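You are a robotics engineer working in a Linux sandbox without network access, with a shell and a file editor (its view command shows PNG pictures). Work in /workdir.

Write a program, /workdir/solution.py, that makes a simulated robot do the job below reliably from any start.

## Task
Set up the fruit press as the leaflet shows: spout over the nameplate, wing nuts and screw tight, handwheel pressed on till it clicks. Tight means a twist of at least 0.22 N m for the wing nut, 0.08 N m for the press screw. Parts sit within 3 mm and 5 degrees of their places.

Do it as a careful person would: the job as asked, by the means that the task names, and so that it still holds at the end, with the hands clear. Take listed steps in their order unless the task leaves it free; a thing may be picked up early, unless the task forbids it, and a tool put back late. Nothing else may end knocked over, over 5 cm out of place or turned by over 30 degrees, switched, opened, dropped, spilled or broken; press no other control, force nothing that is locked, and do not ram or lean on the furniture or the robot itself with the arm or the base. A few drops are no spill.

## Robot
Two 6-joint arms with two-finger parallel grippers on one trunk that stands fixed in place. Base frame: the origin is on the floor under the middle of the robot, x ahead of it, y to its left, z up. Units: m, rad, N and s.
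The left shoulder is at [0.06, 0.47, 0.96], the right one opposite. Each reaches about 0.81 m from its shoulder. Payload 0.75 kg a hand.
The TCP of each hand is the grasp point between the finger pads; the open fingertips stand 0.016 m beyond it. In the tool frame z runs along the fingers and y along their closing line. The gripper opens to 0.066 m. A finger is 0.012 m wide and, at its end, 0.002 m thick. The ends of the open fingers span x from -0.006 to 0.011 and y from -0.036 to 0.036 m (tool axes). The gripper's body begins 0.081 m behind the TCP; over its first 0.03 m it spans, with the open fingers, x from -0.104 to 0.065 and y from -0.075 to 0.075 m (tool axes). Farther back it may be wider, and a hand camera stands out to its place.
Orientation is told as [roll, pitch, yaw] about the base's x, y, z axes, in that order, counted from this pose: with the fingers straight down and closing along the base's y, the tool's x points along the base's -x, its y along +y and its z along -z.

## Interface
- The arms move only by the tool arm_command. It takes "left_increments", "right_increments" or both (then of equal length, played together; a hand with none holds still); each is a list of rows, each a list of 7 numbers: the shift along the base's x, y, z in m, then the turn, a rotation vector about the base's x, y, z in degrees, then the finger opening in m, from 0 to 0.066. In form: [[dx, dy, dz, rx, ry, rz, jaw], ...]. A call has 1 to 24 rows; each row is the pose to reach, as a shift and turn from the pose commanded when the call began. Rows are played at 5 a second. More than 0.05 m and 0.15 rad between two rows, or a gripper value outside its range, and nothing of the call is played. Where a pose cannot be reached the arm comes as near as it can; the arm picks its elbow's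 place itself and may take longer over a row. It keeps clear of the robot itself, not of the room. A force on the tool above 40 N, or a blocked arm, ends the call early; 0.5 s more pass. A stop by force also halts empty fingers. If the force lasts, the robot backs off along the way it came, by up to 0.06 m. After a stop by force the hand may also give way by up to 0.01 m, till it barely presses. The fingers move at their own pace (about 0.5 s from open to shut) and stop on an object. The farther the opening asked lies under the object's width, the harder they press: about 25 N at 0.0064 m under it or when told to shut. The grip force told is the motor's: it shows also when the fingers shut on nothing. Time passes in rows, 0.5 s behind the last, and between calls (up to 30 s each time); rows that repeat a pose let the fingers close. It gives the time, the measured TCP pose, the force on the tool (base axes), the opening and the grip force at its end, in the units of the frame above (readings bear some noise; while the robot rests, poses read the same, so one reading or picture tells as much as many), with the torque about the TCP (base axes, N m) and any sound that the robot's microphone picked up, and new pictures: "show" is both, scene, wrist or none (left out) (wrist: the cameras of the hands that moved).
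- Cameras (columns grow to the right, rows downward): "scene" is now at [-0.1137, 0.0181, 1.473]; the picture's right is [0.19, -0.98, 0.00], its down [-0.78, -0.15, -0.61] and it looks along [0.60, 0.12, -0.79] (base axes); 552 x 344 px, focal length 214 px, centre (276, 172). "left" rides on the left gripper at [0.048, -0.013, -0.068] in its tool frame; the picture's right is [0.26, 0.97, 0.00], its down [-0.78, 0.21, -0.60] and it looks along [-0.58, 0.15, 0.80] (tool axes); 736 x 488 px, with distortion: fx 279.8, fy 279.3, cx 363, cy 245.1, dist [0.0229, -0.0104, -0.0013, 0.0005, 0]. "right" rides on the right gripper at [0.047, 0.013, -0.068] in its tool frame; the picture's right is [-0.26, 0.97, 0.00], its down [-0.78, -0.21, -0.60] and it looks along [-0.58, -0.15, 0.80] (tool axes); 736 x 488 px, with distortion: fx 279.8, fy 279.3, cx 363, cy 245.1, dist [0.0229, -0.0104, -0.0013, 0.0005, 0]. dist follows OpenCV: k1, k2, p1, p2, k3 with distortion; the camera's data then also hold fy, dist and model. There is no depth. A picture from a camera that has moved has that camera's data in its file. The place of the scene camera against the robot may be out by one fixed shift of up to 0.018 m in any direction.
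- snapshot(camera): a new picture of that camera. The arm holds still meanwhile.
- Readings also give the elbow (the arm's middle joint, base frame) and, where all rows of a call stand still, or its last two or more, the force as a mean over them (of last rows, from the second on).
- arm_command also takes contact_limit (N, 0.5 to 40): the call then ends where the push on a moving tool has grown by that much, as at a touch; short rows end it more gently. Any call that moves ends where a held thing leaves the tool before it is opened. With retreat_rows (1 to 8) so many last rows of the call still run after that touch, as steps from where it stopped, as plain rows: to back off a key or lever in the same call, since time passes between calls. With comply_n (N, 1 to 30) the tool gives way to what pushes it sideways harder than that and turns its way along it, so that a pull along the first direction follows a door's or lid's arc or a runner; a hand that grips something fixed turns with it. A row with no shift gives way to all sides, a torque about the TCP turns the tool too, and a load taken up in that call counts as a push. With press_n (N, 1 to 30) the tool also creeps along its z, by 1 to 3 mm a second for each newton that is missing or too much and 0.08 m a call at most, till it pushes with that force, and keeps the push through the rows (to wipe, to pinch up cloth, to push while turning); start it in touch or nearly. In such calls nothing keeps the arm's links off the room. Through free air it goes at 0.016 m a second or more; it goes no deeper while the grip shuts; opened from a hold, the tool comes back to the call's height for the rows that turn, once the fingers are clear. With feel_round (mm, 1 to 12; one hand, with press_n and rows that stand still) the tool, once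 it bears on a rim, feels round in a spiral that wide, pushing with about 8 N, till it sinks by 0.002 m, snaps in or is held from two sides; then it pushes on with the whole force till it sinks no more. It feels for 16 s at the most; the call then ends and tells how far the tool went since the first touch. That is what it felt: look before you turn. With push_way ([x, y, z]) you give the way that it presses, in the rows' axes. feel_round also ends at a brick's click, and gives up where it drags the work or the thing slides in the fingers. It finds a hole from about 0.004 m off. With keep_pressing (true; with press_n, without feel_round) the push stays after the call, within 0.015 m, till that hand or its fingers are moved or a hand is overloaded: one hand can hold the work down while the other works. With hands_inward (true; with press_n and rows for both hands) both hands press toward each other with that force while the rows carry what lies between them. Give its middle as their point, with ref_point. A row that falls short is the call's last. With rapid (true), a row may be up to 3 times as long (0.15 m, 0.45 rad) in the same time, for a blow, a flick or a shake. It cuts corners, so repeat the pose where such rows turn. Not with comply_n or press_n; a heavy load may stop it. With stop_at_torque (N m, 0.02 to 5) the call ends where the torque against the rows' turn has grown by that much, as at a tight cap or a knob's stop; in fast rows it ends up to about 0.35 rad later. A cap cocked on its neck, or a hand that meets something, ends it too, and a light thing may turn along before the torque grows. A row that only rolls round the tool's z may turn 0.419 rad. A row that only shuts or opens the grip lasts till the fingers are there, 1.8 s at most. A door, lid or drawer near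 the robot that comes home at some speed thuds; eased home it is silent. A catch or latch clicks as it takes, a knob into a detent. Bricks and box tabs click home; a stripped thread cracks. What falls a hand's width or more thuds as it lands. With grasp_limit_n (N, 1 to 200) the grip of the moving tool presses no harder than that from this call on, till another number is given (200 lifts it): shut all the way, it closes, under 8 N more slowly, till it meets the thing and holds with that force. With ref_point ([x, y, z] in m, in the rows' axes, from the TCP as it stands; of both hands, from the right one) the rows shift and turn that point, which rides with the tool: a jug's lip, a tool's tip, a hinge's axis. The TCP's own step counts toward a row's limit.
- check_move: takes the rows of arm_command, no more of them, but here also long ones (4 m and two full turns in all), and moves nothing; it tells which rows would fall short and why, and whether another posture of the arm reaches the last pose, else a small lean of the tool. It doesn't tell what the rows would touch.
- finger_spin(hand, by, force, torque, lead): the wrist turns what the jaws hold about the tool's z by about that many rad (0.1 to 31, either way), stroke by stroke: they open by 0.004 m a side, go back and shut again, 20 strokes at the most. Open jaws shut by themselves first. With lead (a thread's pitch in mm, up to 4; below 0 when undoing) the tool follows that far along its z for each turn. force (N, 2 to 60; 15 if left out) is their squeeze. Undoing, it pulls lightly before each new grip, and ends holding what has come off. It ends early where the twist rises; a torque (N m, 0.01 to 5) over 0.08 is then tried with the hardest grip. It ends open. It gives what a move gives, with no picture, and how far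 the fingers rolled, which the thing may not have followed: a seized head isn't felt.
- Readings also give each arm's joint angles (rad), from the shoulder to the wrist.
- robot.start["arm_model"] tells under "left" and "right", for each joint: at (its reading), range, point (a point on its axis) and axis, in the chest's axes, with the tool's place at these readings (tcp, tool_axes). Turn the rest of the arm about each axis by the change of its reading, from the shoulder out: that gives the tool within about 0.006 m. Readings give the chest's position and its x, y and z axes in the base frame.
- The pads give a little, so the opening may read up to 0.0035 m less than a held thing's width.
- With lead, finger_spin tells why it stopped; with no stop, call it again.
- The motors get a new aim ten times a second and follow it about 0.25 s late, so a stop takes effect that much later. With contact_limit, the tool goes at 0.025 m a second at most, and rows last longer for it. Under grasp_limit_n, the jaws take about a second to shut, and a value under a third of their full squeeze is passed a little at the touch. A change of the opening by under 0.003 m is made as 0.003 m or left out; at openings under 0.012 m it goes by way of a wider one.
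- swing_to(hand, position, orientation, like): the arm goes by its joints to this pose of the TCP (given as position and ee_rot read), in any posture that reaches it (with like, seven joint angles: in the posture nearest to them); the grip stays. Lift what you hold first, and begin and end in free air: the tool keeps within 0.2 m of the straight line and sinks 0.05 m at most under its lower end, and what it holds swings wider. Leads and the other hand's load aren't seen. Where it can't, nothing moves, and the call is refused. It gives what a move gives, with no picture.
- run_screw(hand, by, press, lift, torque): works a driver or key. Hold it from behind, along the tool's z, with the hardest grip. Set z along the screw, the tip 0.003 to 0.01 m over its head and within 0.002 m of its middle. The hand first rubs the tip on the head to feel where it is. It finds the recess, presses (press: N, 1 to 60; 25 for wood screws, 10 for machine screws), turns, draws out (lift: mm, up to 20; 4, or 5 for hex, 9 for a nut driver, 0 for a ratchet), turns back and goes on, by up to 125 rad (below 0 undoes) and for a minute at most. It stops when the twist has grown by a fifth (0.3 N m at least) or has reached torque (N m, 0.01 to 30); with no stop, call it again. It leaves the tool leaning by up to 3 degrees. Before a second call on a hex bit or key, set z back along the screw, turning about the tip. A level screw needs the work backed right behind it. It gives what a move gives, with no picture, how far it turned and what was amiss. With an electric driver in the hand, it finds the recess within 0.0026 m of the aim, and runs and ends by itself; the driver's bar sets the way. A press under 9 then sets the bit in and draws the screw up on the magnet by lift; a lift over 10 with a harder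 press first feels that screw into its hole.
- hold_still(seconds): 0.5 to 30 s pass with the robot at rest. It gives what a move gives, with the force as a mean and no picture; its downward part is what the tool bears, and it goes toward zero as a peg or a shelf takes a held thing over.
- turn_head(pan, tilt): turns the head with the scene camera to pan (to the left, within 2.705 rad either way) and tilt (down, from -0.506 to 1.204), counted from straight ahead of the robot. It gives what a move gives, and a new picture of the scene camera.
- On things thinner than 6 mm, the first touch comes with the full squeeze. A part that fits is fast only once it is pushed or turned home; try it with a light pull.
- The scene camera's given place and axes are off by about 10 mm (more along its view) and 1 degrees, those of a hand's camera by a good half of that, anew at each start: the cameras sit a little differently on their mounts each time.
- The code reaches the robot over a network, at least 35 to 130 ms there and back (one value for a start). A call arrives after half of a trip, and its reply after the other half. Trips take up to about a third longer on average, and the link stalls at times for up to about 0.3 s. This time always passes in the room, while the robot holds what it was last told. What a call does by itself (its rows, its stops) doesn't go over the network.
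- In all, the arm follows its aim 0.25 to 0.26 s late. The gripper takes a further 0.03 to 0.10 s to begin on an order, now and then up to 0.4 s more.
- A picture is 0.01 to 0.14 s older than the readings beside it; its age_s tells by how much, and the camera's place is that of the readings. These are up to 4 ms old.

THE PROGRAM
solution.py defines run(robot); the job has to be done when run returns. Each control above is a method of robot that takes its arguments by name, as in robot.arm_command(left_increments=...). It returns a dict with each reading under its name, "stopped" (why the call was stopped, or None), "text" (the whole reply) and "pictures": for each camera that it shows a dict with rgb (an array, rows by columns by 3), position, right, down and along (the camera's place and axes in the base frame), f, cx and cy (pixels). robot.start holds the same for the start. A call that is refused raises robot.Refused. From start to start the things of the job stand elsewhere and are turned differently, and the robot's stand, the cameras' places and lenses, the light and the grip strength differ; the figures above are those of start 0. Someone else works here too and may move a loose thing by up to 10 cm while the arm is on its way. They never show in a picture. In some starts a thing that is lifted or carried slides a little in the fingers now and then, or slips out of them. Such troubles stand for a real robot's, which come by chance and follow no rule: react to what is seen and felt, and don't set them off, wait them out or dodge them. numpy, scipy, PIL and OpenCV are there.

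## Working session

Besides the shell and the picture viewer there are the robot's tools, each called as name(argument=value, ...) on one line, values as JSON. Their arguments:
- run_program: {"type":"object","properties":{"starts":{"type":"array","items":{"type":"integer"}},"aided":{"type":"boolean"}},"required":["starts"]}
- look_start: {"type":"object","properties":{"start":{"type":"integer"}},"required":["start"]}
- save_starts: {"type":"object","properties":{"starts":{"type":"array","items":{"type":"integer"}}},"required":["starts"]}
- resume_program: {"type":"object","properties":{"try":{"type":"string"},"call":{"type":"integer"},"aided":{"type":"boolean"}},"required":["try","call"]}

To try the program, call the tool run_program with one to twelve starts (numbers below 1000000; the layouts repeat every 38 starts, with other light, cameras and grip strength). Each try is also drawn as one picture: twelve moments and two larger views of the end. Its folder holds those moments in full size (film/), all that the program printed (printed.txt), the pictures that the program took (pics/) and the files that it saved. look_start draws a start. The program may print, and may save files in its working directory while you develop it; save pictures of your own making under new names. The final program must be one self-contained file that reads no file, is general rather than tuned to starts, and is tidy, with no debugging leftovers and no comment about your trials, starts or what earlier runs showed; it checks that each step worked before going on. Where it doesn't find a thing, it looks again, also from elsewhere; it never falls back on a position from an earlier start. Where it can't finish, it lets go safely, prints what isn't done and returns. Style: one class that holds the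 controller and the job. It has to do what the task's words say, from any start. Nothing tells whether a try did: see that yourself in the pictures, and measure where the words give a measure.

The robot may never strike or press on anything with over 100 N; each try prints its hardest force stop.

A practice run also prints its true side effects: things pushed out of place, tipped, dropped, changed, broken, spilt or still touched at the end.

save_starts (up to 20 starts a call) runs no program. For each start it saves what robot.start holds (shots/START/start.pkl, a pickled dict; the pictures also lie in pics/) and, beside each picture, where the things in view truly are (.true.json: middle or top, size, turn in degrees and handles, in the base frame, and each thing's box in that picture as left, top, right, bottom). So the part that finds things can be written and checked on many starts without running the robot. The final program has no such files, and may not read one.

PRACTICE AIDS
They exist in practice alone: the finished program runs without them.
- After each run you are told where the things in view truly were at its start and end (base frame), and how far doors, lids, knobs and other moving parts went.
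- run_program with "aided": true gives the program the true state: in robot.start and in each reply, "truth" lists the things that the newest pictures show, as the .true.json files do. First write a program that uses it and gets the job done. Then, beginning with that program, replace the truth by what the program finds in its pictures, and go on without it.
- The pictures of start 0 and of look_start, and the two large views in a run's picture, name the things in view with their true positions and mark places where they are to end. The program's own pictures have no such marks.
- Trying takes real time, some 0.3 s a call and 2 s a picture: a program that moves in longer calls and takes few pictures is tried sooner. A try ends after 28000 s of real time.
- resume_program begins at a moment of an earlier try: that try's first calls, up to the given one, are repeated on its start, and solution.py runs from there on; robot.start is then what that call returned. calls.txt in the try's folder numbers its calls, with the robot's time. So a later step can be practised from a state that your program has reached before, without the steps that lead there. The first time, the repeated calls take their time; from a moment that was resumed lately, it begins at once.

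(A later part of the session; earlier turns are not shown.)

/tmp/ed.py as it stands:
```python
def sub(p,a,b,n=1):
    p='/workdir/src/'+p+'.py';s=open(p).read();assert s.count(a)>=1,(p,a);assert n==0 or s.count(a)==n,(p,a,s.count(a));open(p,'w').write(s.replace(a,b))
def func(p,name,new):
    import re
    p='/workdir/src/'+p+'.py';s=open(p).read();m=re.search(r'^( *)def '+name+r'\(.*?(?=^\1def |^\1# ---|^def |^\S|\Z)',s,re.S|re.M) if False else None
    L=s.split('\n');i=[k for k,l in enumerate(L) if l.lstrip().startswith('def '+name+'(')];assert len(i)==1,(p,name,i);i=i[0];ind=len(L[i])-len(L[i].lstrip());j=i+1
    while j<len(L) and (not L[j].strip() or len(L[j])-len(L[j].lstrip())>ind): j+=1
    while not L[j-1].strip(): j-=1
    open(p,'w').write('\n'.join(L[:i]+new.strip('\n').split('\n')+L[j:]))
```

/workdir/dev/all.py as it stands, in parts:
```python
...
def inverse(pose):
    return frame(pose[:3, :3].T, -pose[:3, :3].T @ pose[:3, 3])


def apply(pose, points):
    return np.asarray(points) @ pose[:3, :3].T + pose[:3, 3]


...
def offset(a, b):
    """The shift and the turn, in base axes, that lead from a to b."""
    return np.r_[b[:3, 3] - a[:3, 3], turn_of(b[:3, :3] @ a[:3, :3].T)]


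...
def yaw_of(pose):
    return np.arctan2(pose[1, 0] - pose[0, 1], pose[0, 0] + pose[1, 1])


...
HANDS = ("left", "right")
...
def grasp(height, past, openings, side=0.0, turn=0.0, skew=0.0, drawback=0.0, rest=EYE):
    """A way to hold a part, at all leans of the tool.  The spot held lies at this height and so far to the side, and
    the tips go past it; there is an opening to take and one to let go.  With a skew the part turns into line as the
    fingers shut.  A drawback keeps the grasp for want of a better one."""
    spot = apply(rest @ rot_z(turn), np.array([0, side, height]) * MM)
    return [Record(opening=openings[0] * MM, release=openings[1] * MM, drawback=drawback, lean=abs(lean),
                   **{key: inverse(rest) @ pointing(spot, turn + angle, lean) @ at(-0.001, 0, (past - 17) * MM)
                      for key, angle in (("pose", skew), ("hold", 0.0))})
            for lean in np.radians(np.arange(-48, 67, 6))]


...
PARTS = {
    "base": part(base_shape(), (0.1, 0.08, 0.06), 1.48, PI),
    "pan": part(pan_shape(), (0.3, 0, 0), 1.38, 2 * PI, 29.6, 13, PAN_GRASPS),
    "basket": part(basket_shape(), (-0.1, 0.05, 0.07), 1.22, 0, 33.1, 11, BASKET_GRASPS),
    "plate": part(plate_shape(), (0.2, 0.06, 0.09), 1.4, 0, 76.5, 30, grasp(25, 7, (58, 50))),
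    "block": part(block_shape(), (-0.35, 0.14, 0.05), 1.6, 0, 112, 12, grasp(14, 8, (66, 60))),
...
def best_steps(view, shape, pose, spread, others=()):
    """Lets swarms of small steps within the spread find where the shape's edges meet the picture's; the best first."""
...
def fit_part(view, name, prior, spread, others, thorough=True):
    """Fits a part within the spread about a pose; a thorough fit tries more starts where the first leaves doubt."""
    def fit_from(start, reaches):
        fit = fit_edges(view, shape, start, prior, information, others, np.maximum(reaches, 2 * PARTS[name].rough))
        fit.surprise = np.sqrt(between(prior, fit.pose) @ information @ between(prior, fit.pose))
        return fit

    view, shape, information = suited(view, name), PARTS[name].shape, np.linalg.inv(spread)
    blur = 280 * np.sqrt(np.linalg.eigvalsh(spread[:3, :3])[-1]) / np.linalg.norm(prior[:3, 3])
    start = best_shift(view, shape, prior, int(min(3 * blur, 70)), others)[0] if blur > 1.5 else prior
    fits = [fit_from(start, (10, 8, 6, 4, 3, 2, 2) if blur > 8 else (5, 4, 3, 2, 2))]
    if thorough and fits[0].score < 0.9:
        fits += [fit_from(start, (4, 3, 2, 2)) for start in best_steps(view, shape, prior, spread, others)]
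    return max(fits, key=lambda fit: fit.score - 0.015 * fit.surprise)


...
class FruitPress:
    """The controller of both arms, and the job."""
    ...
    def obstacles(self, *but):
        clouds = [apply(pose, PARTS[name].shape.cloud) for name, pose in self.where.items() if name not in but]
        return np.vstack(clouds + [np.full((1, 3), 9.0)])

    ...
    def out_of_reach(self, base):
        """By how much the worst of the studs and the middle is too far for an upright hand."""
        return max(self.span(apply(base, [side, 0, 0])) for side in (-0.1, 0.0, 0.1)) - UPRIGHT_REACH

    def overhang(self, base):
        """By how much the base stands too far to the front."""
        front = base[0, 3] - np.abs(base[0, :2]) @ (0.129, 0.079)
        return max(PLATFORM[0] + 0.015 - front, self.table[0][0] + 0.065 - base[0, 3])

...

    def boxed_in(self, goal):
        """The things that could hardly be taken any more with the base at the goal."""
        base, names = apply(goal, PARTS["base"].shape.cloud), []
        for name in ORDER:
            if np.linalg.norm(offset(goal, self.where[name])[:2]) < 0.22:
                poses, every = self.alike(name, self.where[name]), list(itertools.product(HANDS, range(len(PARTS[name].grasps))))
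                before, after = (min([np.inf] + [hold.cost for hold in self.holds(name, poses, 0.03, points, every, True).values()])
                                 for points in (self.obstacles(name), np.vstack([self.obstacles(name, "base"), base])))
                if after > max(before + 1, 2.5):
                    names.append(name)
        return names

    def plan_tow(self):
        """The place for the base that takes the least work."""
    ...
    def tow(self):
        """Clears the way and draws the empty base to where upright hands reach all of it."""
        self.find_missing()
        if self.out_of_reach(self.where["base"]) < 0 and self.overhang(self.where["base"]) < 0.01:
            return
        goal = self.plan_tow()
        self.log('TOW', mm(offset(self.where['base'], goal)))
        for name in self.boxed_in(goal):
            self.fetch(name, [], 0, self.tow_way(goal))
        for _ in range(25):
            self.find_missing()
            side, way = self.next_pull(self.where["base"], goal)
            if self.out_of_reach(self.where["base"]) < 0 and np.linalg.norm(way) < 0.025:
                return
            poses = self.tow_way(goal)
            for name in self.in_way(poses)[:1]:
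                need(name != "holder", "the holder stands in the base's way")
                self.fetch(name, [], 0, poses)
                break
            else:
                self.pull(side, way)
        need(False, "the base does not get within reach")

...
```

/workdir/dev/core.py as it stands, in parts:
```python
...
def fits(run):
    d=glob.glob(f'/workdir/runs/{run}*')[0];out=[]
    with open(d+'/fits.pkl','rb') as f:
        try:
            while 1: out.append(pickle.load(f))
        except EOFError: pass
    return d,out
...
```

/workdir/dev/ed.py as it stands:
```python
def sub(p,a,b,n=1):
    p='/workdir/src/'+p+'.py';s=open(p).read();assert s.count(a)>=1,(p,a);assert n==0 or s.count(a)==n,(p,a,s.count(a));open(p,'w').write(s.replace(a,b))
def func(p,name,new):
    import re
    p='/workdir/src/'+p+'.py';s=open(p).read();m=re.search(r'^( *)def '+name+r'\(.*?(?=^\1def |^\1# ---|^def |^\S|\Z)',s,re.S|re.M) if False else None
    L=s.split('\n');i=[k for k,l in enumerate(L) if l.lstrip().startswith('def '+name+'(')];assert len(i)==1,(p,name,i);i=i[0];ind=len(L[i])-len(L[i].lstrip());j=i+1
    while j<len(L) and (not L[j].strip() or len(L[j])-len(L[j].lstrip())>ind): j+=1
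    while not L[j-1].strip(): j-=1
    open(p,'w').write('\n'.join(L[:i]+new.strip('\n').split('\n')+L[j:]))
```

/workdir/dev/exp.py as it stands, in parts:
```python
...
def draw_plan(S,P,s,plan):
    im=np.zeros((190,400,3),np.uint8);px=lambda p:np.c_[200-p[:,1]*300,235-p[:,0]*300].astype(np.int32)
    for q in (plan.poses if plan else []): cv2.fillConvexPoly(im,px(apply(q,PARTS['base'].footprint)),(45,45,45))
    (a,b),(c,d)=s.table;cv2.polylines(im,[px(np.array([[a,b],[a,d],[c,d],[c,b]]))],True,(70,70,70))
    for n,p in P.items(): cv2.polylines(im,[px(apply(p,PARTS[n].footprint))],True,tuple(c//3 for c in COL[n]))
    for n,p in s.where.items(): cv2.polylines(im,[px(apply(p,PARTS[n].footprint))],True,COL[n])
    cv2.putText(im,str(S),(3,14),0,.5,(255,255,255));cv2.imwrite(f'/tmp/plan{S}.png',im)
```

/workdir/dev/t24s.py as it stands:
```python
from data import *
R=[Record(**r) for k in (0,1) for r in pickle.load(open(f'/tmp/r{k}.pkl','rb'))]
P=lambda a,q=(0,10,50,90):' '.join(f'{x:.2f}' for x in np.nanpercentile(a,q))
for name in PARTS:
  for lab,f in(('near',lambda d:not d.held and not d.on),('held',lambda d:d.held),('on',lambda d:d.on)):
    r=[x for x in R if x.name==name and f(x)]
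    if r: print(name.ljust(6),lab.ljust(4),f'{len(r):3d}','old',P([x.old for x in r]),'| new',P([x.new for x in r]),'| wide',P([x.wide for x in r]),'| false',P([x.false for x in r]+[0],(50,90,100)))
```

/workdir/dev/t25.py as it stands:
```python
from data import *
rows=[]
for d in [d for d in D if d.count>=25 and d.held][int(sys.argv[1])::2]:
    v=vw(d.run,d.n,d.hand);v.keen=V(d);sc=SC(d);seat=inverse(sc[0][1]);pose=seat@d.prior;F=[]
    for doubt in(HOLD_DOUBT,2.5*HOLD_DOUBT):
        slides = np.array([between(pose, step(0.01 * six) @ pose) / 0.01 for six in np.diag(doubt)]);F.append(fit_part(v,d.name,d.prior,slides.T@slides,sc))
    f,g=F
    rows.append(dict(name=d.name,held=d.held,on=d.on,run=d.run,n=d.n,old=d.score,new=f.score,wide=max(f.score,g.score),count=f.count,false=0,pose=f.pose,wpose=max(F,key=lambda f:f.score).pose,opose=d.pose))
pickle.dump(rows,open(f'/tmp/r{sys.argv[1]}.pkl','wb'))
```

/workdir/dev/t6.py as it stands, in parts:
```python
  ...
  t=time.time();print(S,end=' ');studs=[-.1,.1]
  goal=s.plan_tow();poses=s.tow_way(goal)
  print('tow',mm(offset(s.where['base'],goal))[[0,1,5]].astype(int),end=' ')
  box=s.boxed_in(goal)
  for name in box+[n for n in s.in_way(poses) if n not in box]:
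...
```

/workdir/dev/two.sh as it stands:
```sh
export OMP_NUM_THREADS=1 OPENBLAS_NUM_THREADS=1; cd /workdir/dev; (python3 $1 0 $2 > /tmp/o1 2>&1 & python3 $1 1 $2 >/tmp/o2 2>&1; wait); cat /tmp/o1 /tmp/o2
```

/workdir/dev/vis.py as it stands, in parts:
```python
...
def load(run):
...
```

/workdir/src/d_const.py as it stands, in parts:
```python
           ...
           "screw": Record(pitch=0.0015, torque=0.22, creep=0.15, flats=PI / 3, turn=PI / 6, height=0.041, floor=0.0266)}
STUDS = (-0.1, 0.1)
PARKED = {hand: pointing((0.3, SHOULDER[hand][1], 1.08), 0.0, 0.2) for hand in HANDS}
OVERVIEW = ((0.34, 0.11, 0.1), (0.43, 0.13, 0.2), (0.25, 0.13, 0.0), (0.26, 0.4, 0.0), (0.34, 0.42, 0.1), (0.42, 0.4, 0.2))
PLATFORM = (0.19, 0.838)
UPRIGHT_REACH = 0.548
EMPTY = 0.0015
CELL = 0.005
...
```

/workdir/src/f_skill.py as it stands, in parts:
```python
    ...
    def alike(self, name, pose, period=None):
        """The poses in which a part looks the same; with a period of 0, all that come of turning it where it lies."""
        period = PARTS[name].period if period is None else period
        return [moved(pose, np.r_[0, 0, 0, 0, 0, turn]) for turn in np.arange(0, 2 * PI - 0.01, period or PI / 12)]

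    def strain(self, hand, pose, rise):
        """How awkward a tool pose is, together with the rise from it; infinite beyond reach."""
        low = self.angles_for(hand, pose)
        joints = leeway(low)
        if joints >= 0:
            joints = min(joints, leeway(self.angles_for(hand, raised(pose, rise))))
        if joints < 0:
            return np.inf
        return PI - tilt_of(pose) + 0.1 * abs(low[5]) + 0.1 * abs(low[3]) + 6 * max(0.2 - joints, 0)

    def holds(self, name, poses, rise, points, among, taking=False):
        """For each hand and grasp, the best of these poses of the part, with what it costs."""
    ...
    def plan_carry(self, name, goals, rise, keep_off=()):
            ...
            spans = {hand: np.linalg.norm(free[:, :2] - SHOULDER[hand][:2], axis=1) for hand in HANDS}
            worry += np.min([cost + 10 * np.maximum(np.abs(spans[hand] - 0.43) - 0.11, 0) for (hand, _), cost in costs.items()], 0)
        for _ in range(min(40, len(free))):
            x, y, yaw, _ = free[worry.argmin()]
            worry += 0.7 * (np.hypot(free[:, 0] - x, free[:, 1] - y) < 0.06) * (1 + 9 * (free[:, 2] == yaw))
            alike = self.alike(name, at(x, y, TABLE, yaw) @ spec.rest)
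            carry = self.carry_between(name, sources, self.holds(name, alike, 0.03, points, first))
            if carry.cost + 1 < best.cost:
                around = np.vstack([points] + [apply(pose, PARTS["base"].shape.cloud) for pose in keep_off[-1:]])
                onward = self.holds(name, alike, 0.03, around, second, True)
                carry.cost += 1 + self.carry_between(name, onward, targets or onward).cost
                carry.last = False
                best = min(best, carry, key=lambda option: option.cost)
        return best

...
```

View /workdir/dev/v.png

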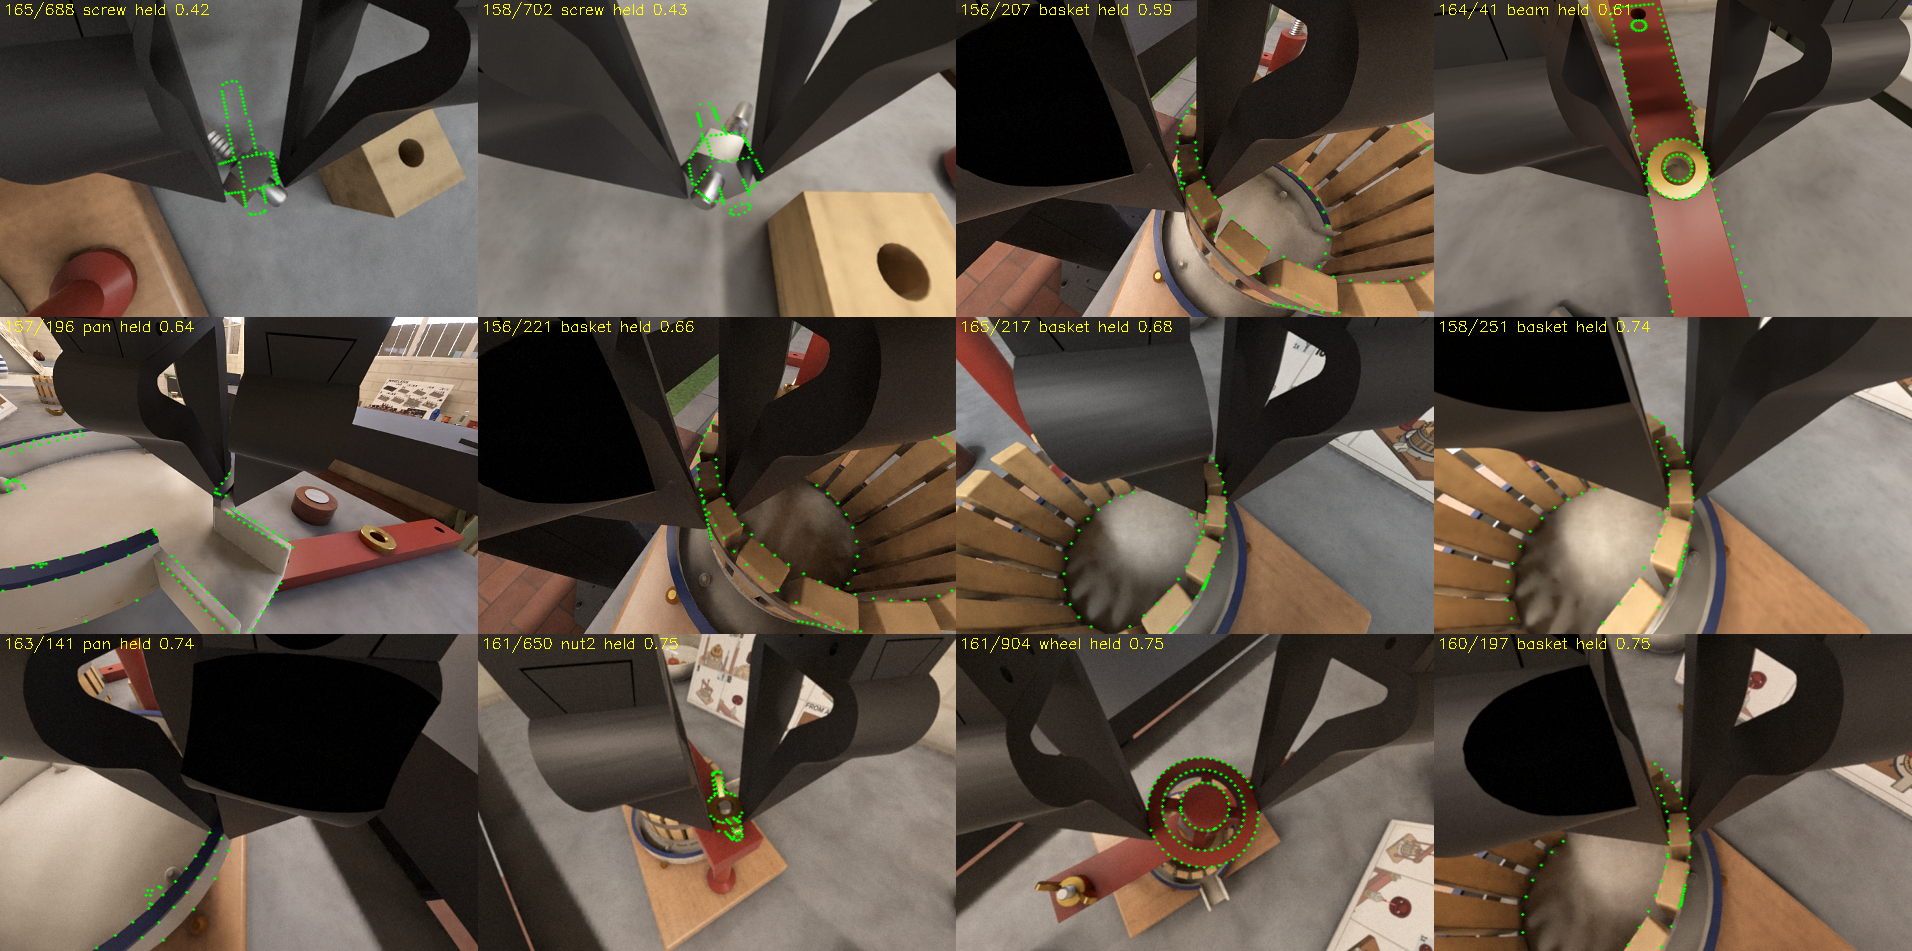

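```bash
cd /workdir/dev; python3 - <<'EOF'
from ed import *
sub('b_parts','''drawback=drawback, lean=abs(lean),''','''drawback=drawback, lean=abs(lean), skewed=bool(skew),''')
sub('c_cam','''    fits = [fit_from(start, (10, 8, 6, 4, 3, 2, 2) if blur > 8 else (5, 4, 3, 2, 2))]
    if thorough and fits[0].score < 0.9:
        fits += [fit_from(start, (4, 3, 2, 2)) for start in best_steps(view, shape, prior, spread, others)]
    return max(fits, key=lambda fit: fit.score - 0.015 * fit.surprise)
''','''    best = fit_from(start, (10, 8, 6, 4, 3, 2, 2) if blur > 8 else (5, 4, 3, 2, 2))
    for again in (False, True):
        if thorough and (0.45 < best.score < 0.72 if again else best.score < 0.9):
            starts = best_steps(view, shape, best.pose if again else prior, spread, others)
            best = max([best] + [fit_from(start, (4, 3, 2, 2)) for start in starts], key=lambda fit: fit.score - 0.015 * fit.surprise)
    return best
''')
EOF
sh two.sh t25.py; python3 t24s.py | head -5; grep -E "PLAN|TOW|MARK|TROUBLE" ../runs/038_start160/dev.txt | cut -c1-150 | head -40; cat exp.py | sed -n 1,200p | grep -n "def draw_plan" -A16
```

```text
pan    held  44 old 0.27 0.36 0.69 0.75 | new 0.73 0.75 0.93 0.96 | wide 0.74 0.78 0.94 0.97 | false 0.00 0.00 0.00
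basket held  25 old 0.54 0.58 0.75 0.82 | new 0.62 0.71 0.79 0.86 | wide 0.62 0.71 0.79 0.86 | false 0.00 0.00 0.00
plate  held  20 old 0.80 0.82 0.89 0.94 | new 0.81 0.82 0.89 0.94 | wide 0.81 0.82 0.89 0.94 | false 0.00 0.00 0.00
block  held  21 old 0.72 0.84 0.90 0.97 | new 0.77 0.86 0.90 0.97 | wide 0.77 0.86 0.90 0.98 | false 0.00 0.00 0.00
beam   held  46 old 0.44 0.80 0.90 0.94 | new 0.80 0.85 0.90 0.94 | wide 0.80 0.85 0.90 0.95 | false 0.00 0.00 0.00
27 MARK partsf 44.0 []
27 TOW [-70.6  20.5   0.    0.1  -0.1  20. ]
27 PLAN beam right [ 0.44 -0.47] 2.81 lean 30.0 drawback 0.0 2.0 s
98 MARK reachd 141.0 []
112 MARK nameplatef 171.8 []
112 PLAN pan left last 0.32 lean 0.0 drawback 0.0 0.9 s
142 MARK panp 218.9 [([-0.5, -1.1, 0.0], 0.782, 0)]
142 PLAN basket right last 0.06 lean 0.0 drawback 0.0 1.2 s
156 TROUBLE put on the basket the arm was stopped on its way
170 PLAN basket right last 0.06 lean 0.0 drawback 0.0 1.6 s
201 MARK basketp 300.9 [([0.0, 0.0, 48.0], 0.809, 0)]
201 PLAN bag right last 0.05 lean 0.0 drawback 0.0 1.4 s
238 MARK bagp 343.7 [([1.0, -0.2, 126.0], 0.804, 0)]
238 PLAN plate left last 0.68 lean 12.0 drawback 0.0 1.2 s
279 MARK platep 394.6 [([-2.1, -0.7, -128.0], 0.839, 0)]
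279 PLAN block left last 0.71 lean 12.0 drawback 0.0 0.5 s
291 TROUBLE put on the block the arm was stopped on its way
301 PLAN block left last 0.6 lean 12.0 drawback 0.0 2.1 s
332 MARK blockp 468.2 [([-2.1, -0.7, 45.0], 0.865, 0)]
332 PLAN beam right last 0.18 lean 0.0 drawback 0.0 0.8 s
364 MARK beamp 507.2 [([-1.0, 0.2, -1.0], 0.902, 0)]
364 PLAN nut1 left last 1.06 lean 18.0 drawback 0.0 0.9 s
398 MARK nut1p 547.9 [([99.1, -0.5, -150.0], 0.923, 0)]
523 MARK nut1t 757.6 [([99.1, -0.5, -166.0], 0.916, 0)]
523 PLAN nut2 right [ 0.41 -0.41] 3.42 lean 0.0 drawback 1.0 1.4 s
552 PLAN nut2 right last 0.12 lean 0.0 drawback 0.0 0.5 s
581 MARK nut2p 836.6 [([99.1, -0.5, -166.0], 0.916, 0), ([-100.3, -0.3, -60.0], 0.923, 0)]
702 MARK nut2t 1057.0 [([100.1, -0.7, -166.0], 0.916, 0), ([-100.1, 0.7, -74.0], 0.916, 0)]
702 TROUBLE put on the screw there is no way to carry the screw
708 TROUBLE put on the screw there is no way to carry the screw
712 TROUBLE put on the screw there is no way to carry the screw
716 TROUBLE put on the screw there is no way to carry the screw
720 TROUBLE put on the screw there is no way to carry the screw
724 TROUBLE put on the screw there is no way to carry the screw
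725 MARK withdraww 1085.9 []
80:def draw_plan(S,P,s,plan):
81-    im=np.zeros((190,400,3),np.uint8);px=lambda p:np.c_[200-p[:,1]*300,235-p[:,0]*300].astype(np.int32)
82-    for q in (plan.poses if plan else []): cv2.fillConvexPoly(im,px(apply(q,PARTS['base'].footprint)),(45,45,45))
83-    (a,b),(c,d)=s.table;cv2.polylines(im,[px(np.array([[a,b],[a,d],[c,d],[c,b]]))],True,(70,70,70))
84-    for n,p in P.items(): cv2.polylines(im,[px(apply(p,PARTS[n].footprint))],True,tuple(c//3 for c in COL[n]))
85-    for n,p in s.where.items(): cv2.polylines(im,[px(apply(p,PARTS[n].footprint))],True,COL[n])
86-    cv2.putText(im,str(S),(3,14),0,.5,(255,255,255));cv2.imwrite(f'/tmp/plan{S}.png',im)
```

```bash
cd /workdir/dev; cat > t26.py <<'EOF'
from core import *
from exp import draw_plan
st=pickle.load(open('/workdir/shots/8/start.pkl','rb'));s=FruitPress(Record(start=st));o=pickle.load(open('../runs/038_start160/state_nut2t.pkl','rb'))
for k in('where','table','fitted','studs'): setattr(s,k,o[k])
for n in('base','screw','holder','wheel'): print(n,s.where[n][:3,3],np.degrees(yaw_of(s.where[n]@inverse(PARTS[n].rest))))
o0=pickle.load(open('../runs/038_start160/state_partsf.pkl','rb'));draw_plan(160,o0['where'],s,None)
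every=list(itertools.product(HANDS,range(len(PARTS['screw'].grasps))))
for lab,pts in(('all',s.obstacles('screw')),('no holder',s.obstacles('screw','holder')),('only base',s.obstacles(*[n for n in PARTS if n!='base'])),('nothing',s.obstacles(*PARTS))):
    h=s.holds('screw',[s.where['screw']],.03,pts,every,True);print(lab,sorted((round(v.cost,1),k) for k,v in h.items())[:5])
print(o0['where']['screw'][:3,3])
cv2.imwrite('v.png',cv2.resize(cv2.imread('/tmp/plan160.png'),None,fx=3,fy=3))
EOF
python3 t26.py
```

```text
base [ 0.3737 -0.0456  0.7398] 98.91049565316577
screw [ 0.239  -0.1432  0.7444] 128.8667481804798
holder [ 0.3439 -0.3253  0.7396] 0.22538406912104827
wheel [ 0.3302 -0.4708  0.7402] -1.8596463439516884
all []
no holder []
only base [(np.float64(1.8), ('right', 104)), (np.float64(1.9), ('right', 52)), (np.float64(2.0), ('right', 53)), (np.float64(2.9), ('right', 54)), (np.float64(3.0), ('right', 103))]
nothing [(np.float64(1.8), ('right', 104)), (np.float64(1.9), ('right', 52)), (np.float64(1.9), ('right', 103)), (np.float64(2.0), ('right', 53)), (np.float64(2.0), ('right', 102))]
[ 0.2362 -0.1464  0.7444]
```

View /workdir/dev/v.png

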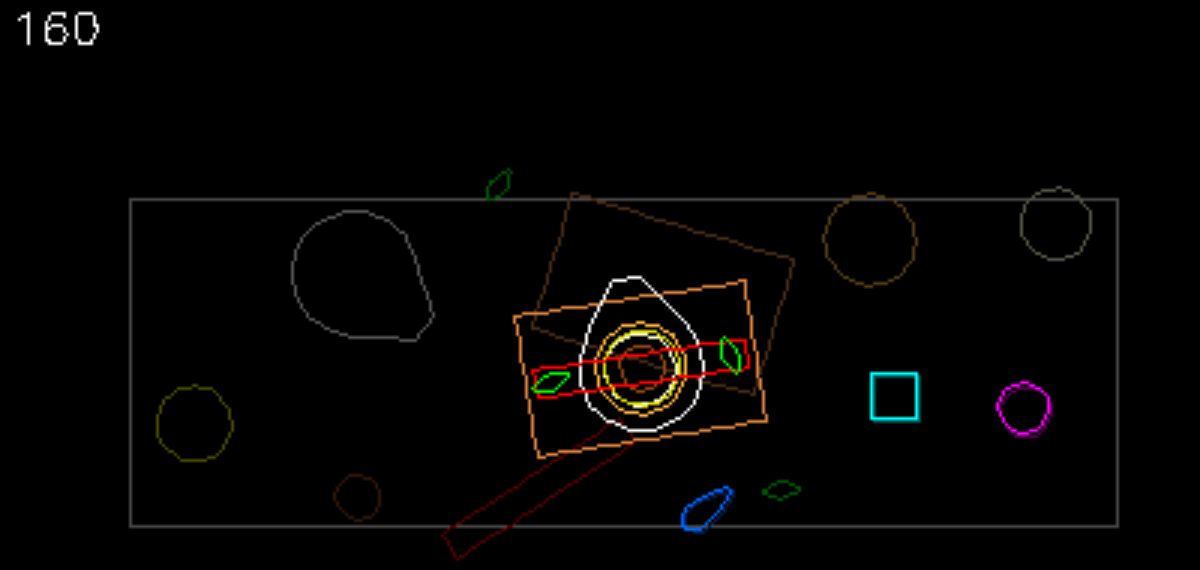

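```bash
cd /workdir/dev; python3 - <<'EOF'
from ed import *
sub('d_const','''STUDS = (-0.1, 0.1)
''','''STUDS = (-0.1, 0.1)
# Each part in all the ways it may stand on the base, as a cloud of points.
BUILT = {name: np.vstack([apply(at(stud, 0, PARTS[name].seat, yaw), PARTS[name].shape.cloud)
                          for stud in (STUDS if name.startswith("nut") else [0])
                          for yaw in {"pan": (0, PI), "nut1": (0, PI / 2)}.get(name, [0])]) for name in ORDER}
''')
sub('f_skill','''    def strain(self''','''    def press_before(self, name, base):
        """The press on a base at this pose, as it stands when a part's turn has come."""
        return apply(base, np.vstack([PARTS["base"].shape.cloud] + [BUILT[other] for other in ORDER[:ORDER.index(name)]]))

    def strain(self''')
sub('f_skill','''[apply(pose, PARTS["base"].shape.cloud) for pose in keep_off[-1:]]''','''[self.press_before(name, pose) for pose in keep_off[-1:]]''')
func('f_tow','boxed_in','''    def boxed_in(self, goal):
        """The things that could hardly be taken any more from beside a press at the goal."""
        names = []
        for name in ORDER:
            if np.linalg.norm(offset(goal, self.where[name])[:2]) < 0.26:
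                poses, every = self.alike(name, self.where[name]), list(itertools.product(HANDS, range(len(PARTS[name].grasps))))
                later = np.vstack([self.obstacles("base", *ORDER[:ORDER.index(name) + 1]), self.press_before(name, goal)])
                before, after = (min([np.inf] + [hold.cost for hold in self.holds(name, poses, 0.03, points, every, True).values()])
                                 for points in (self.obstacles(name), later))
                if after > max(before + 1, 2.5):
                    names.append(name)
        return names
''')
sub('f_tow','''        if self.out_of_reach(self.where["base"]) < 0 and self.overhang(self.where["base"]) < 0.01:
            return
        goal = self.plan_tow()
''','''        goal = self.where["base"]
        if self.out_of_reach(goal) > 0 or self.overhang(goal) > 0.01:
            goal = self.plan_tow()
''')
EOF
sed -i "s/  goal=s.plan_tow();poses/  goal=s.where['base'];goal=s.plan_tow() if s.out_of_reach(goal)>0 or s.overhang(goal)>.01 else goal;poses/" t6.py; time sh two.sh t6.py | sort -n
```

```text
0 tow [-165   -4  -40] beam#>1.2 rrrl | bag r3.1 
1 tow [-147    8    0] beam#>1.2 lrrr | 
2 tow [-164    1  -20] beam#>1.1 rlll | 
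3 tow [-87  -3   0] beam#>1.1 rr | 
4 tow [-205  -70  -60] beam#>1.1 lllll | 
5 tow [-120  -56    0] nut1#>1.1 nut2#>1.1 beam>1.1 lrrr | 
6 tow [-172  -56   20] beam#>1.1 llrrr | pan l2.6>l1.5 screw r6.8*>r1.7 
7 tow [-73  41 -40] beam>3.1 rlr | 
8 tow [-76  16  20] screw#>4.8 beam>2.0 lr | nut2 r3.4*>r0.1 
9 tow [-65 -17  60] beam>3.5 llrrr | 
10 tow [-215 -116   10] beam#>1.1 screw#>1.5 lllll | wheel r2.7 
11 tow [-64  40  60] beam>3.2 rrrr | nut2 r4.0*>r0.0 screw r3.3 
12 tow [-137  -56    0] beam#>1.2 lrlr | nut1 l5.2*>l0.0 
13 tow [-114  -22    0] nut1#>1.2 screw#>1.2 rrrr | 
14 tow [-109   -9   30] beam#>1.0 rrr | screw r3.7>r1.5 
15 tow [-150   -6   40] beam#>1.1 nut1#>2.1 rrlr | pan l4.7>l2.6 plate FAIL block FAIL 
16 tow [-111   -3    0] beam#>1.2 lll | nut1 r5.5*>r0.0 nut2 l6.9*>l0.0 
17 tow [ -90 -121  -10] beam#>1.1 basket>1.0 lll | screw l10.5*>l1.6 
18 tow [-41 -18   0] beam#>1.1 rr | nut2 l3.5>l1.8 
19 tow [-132  -59   10] nut2#>1.0 beam>1.1 lrr | screw r4.9*>r1.4 
20 tow [-195   27   30] beam#>1.1 lllll | nut2 r4.6*>r0.0 
21 tow [-141  -45    0] beam#>1.0 llll | 
22 tow [-113  -42  -20] nut2#>1.1 lll | beam l3.3* 
23 tow [-191  160  -50] block#>1.1 beam>1.8 rrrrlrl | pan FAIL bag FAIL nut2 FAIL 
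24 tow [-209   13  -80] beam#>1.1 rrrrlr | 
25 tow [-40  25   0] beam>2.9 rr | nut2 r5.5*>r1.1 
26 tow [ -93 -119  -20] screw#>1.1 wheel#>1.0 beam>1.2 lll | 
27 tow [-113   45    0] block#>1.0 rr | 
28 tow [-73 -84  60] nut1#>3.6 nut2#>1.0 screw#>1.7 beam>2.3 llrll | 
29 tow [-183   29    0] beam#>4.1 nut1>1.3 lrrr | nut2 r5.7*>r0.0 
30 tow [-168  -71    0] beam#>1.2 lrrr | screw r6.7*>r1.5 
31 tow [-149    9    0] beam#>1.1 rrrr | pan l1.2>l0.1 screw r3.2 
32 tow [-101  -32   50] beam>1.1 llrr | 
33 tow [-116  -23   10] beam#>1.1 lrr | 
34 tow [-125  -40  -10] screw#>1.1 beam>1.8 lll | 
35 tow [-153    5    0] beam#>1.1 rllr | 
36 tow [-152  -23   20] block#>1.0 screw#>1.1 lllr | beam r3.0* 
37 tow [-124   13  -80] beam#>1.0 rlrlrl | 
real	4m12.113s
user	8m8.461s
sys	0m1.910s
```

```bash
cd /workdir; wc -l src/*; ls dev runs | head -100; cat solution.py
```

```text
   267 src/a_geom.py
    26 src/b_grip.py
   140 src/b_parts.py
   173 src/c_cam.py
    31 src/d_const.py
   371 src/e_ctl.py
   213 src/e_find.py
   220 src/f_skill.py
   158 src/f_tow.py
   273 src/g_job.py
  1872 total
dev:
C0.pkl
__pycache__
all.py
both.sh
core.py
core0.py
cover.py
crop.py
data.py
dims.pkl
ed.py
exp.py
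exp_put.py
fing.pkl
fitdims.py
harness.py
lag.py
lay.png
lays.py
lib.py
mos.py
ov.pkl
parts0.py
plans.py
plotlay.py
settle_test.py
shapes0.py
sum.py
sv.py
t1.pkl
t1.py
t10.py
t11.py
t12.py
t13.py
t14.py
t15.py
t16.py
t17.py
t18.py
t19.py
t2.pkl
t2.py
t20.py
t21.py
t21s.py
t22.py
t23.py
t24.py
t24s.py
t24v.py
t25.py
t26.py
t2b.pkl
t3.py
t4.py
t5.py
t6.py
t7.py
t8.py
t9.py
tab.py
two.sh
v.png
v0.png
v1.png
v2.png
v3.png
vis.py

runs:
002_start1
004_start0
005_start8
006_start8
007_start18
008_start19
009_start2
010_start2
011_start18
012_start18
013_start16
013_start25
013_start3
014_start18
015_start18
016_start18
017_start56
017_start94
018_start132
018_start56
018_start94
019_start94
020_start94
021_start94
022_start94
023_start94
024_start23
025_start94
import sys; sys.path.insert(0,'/workdir/dev')
from core import *
def run(robot):
    Dev(Logger(robot)).work()
```

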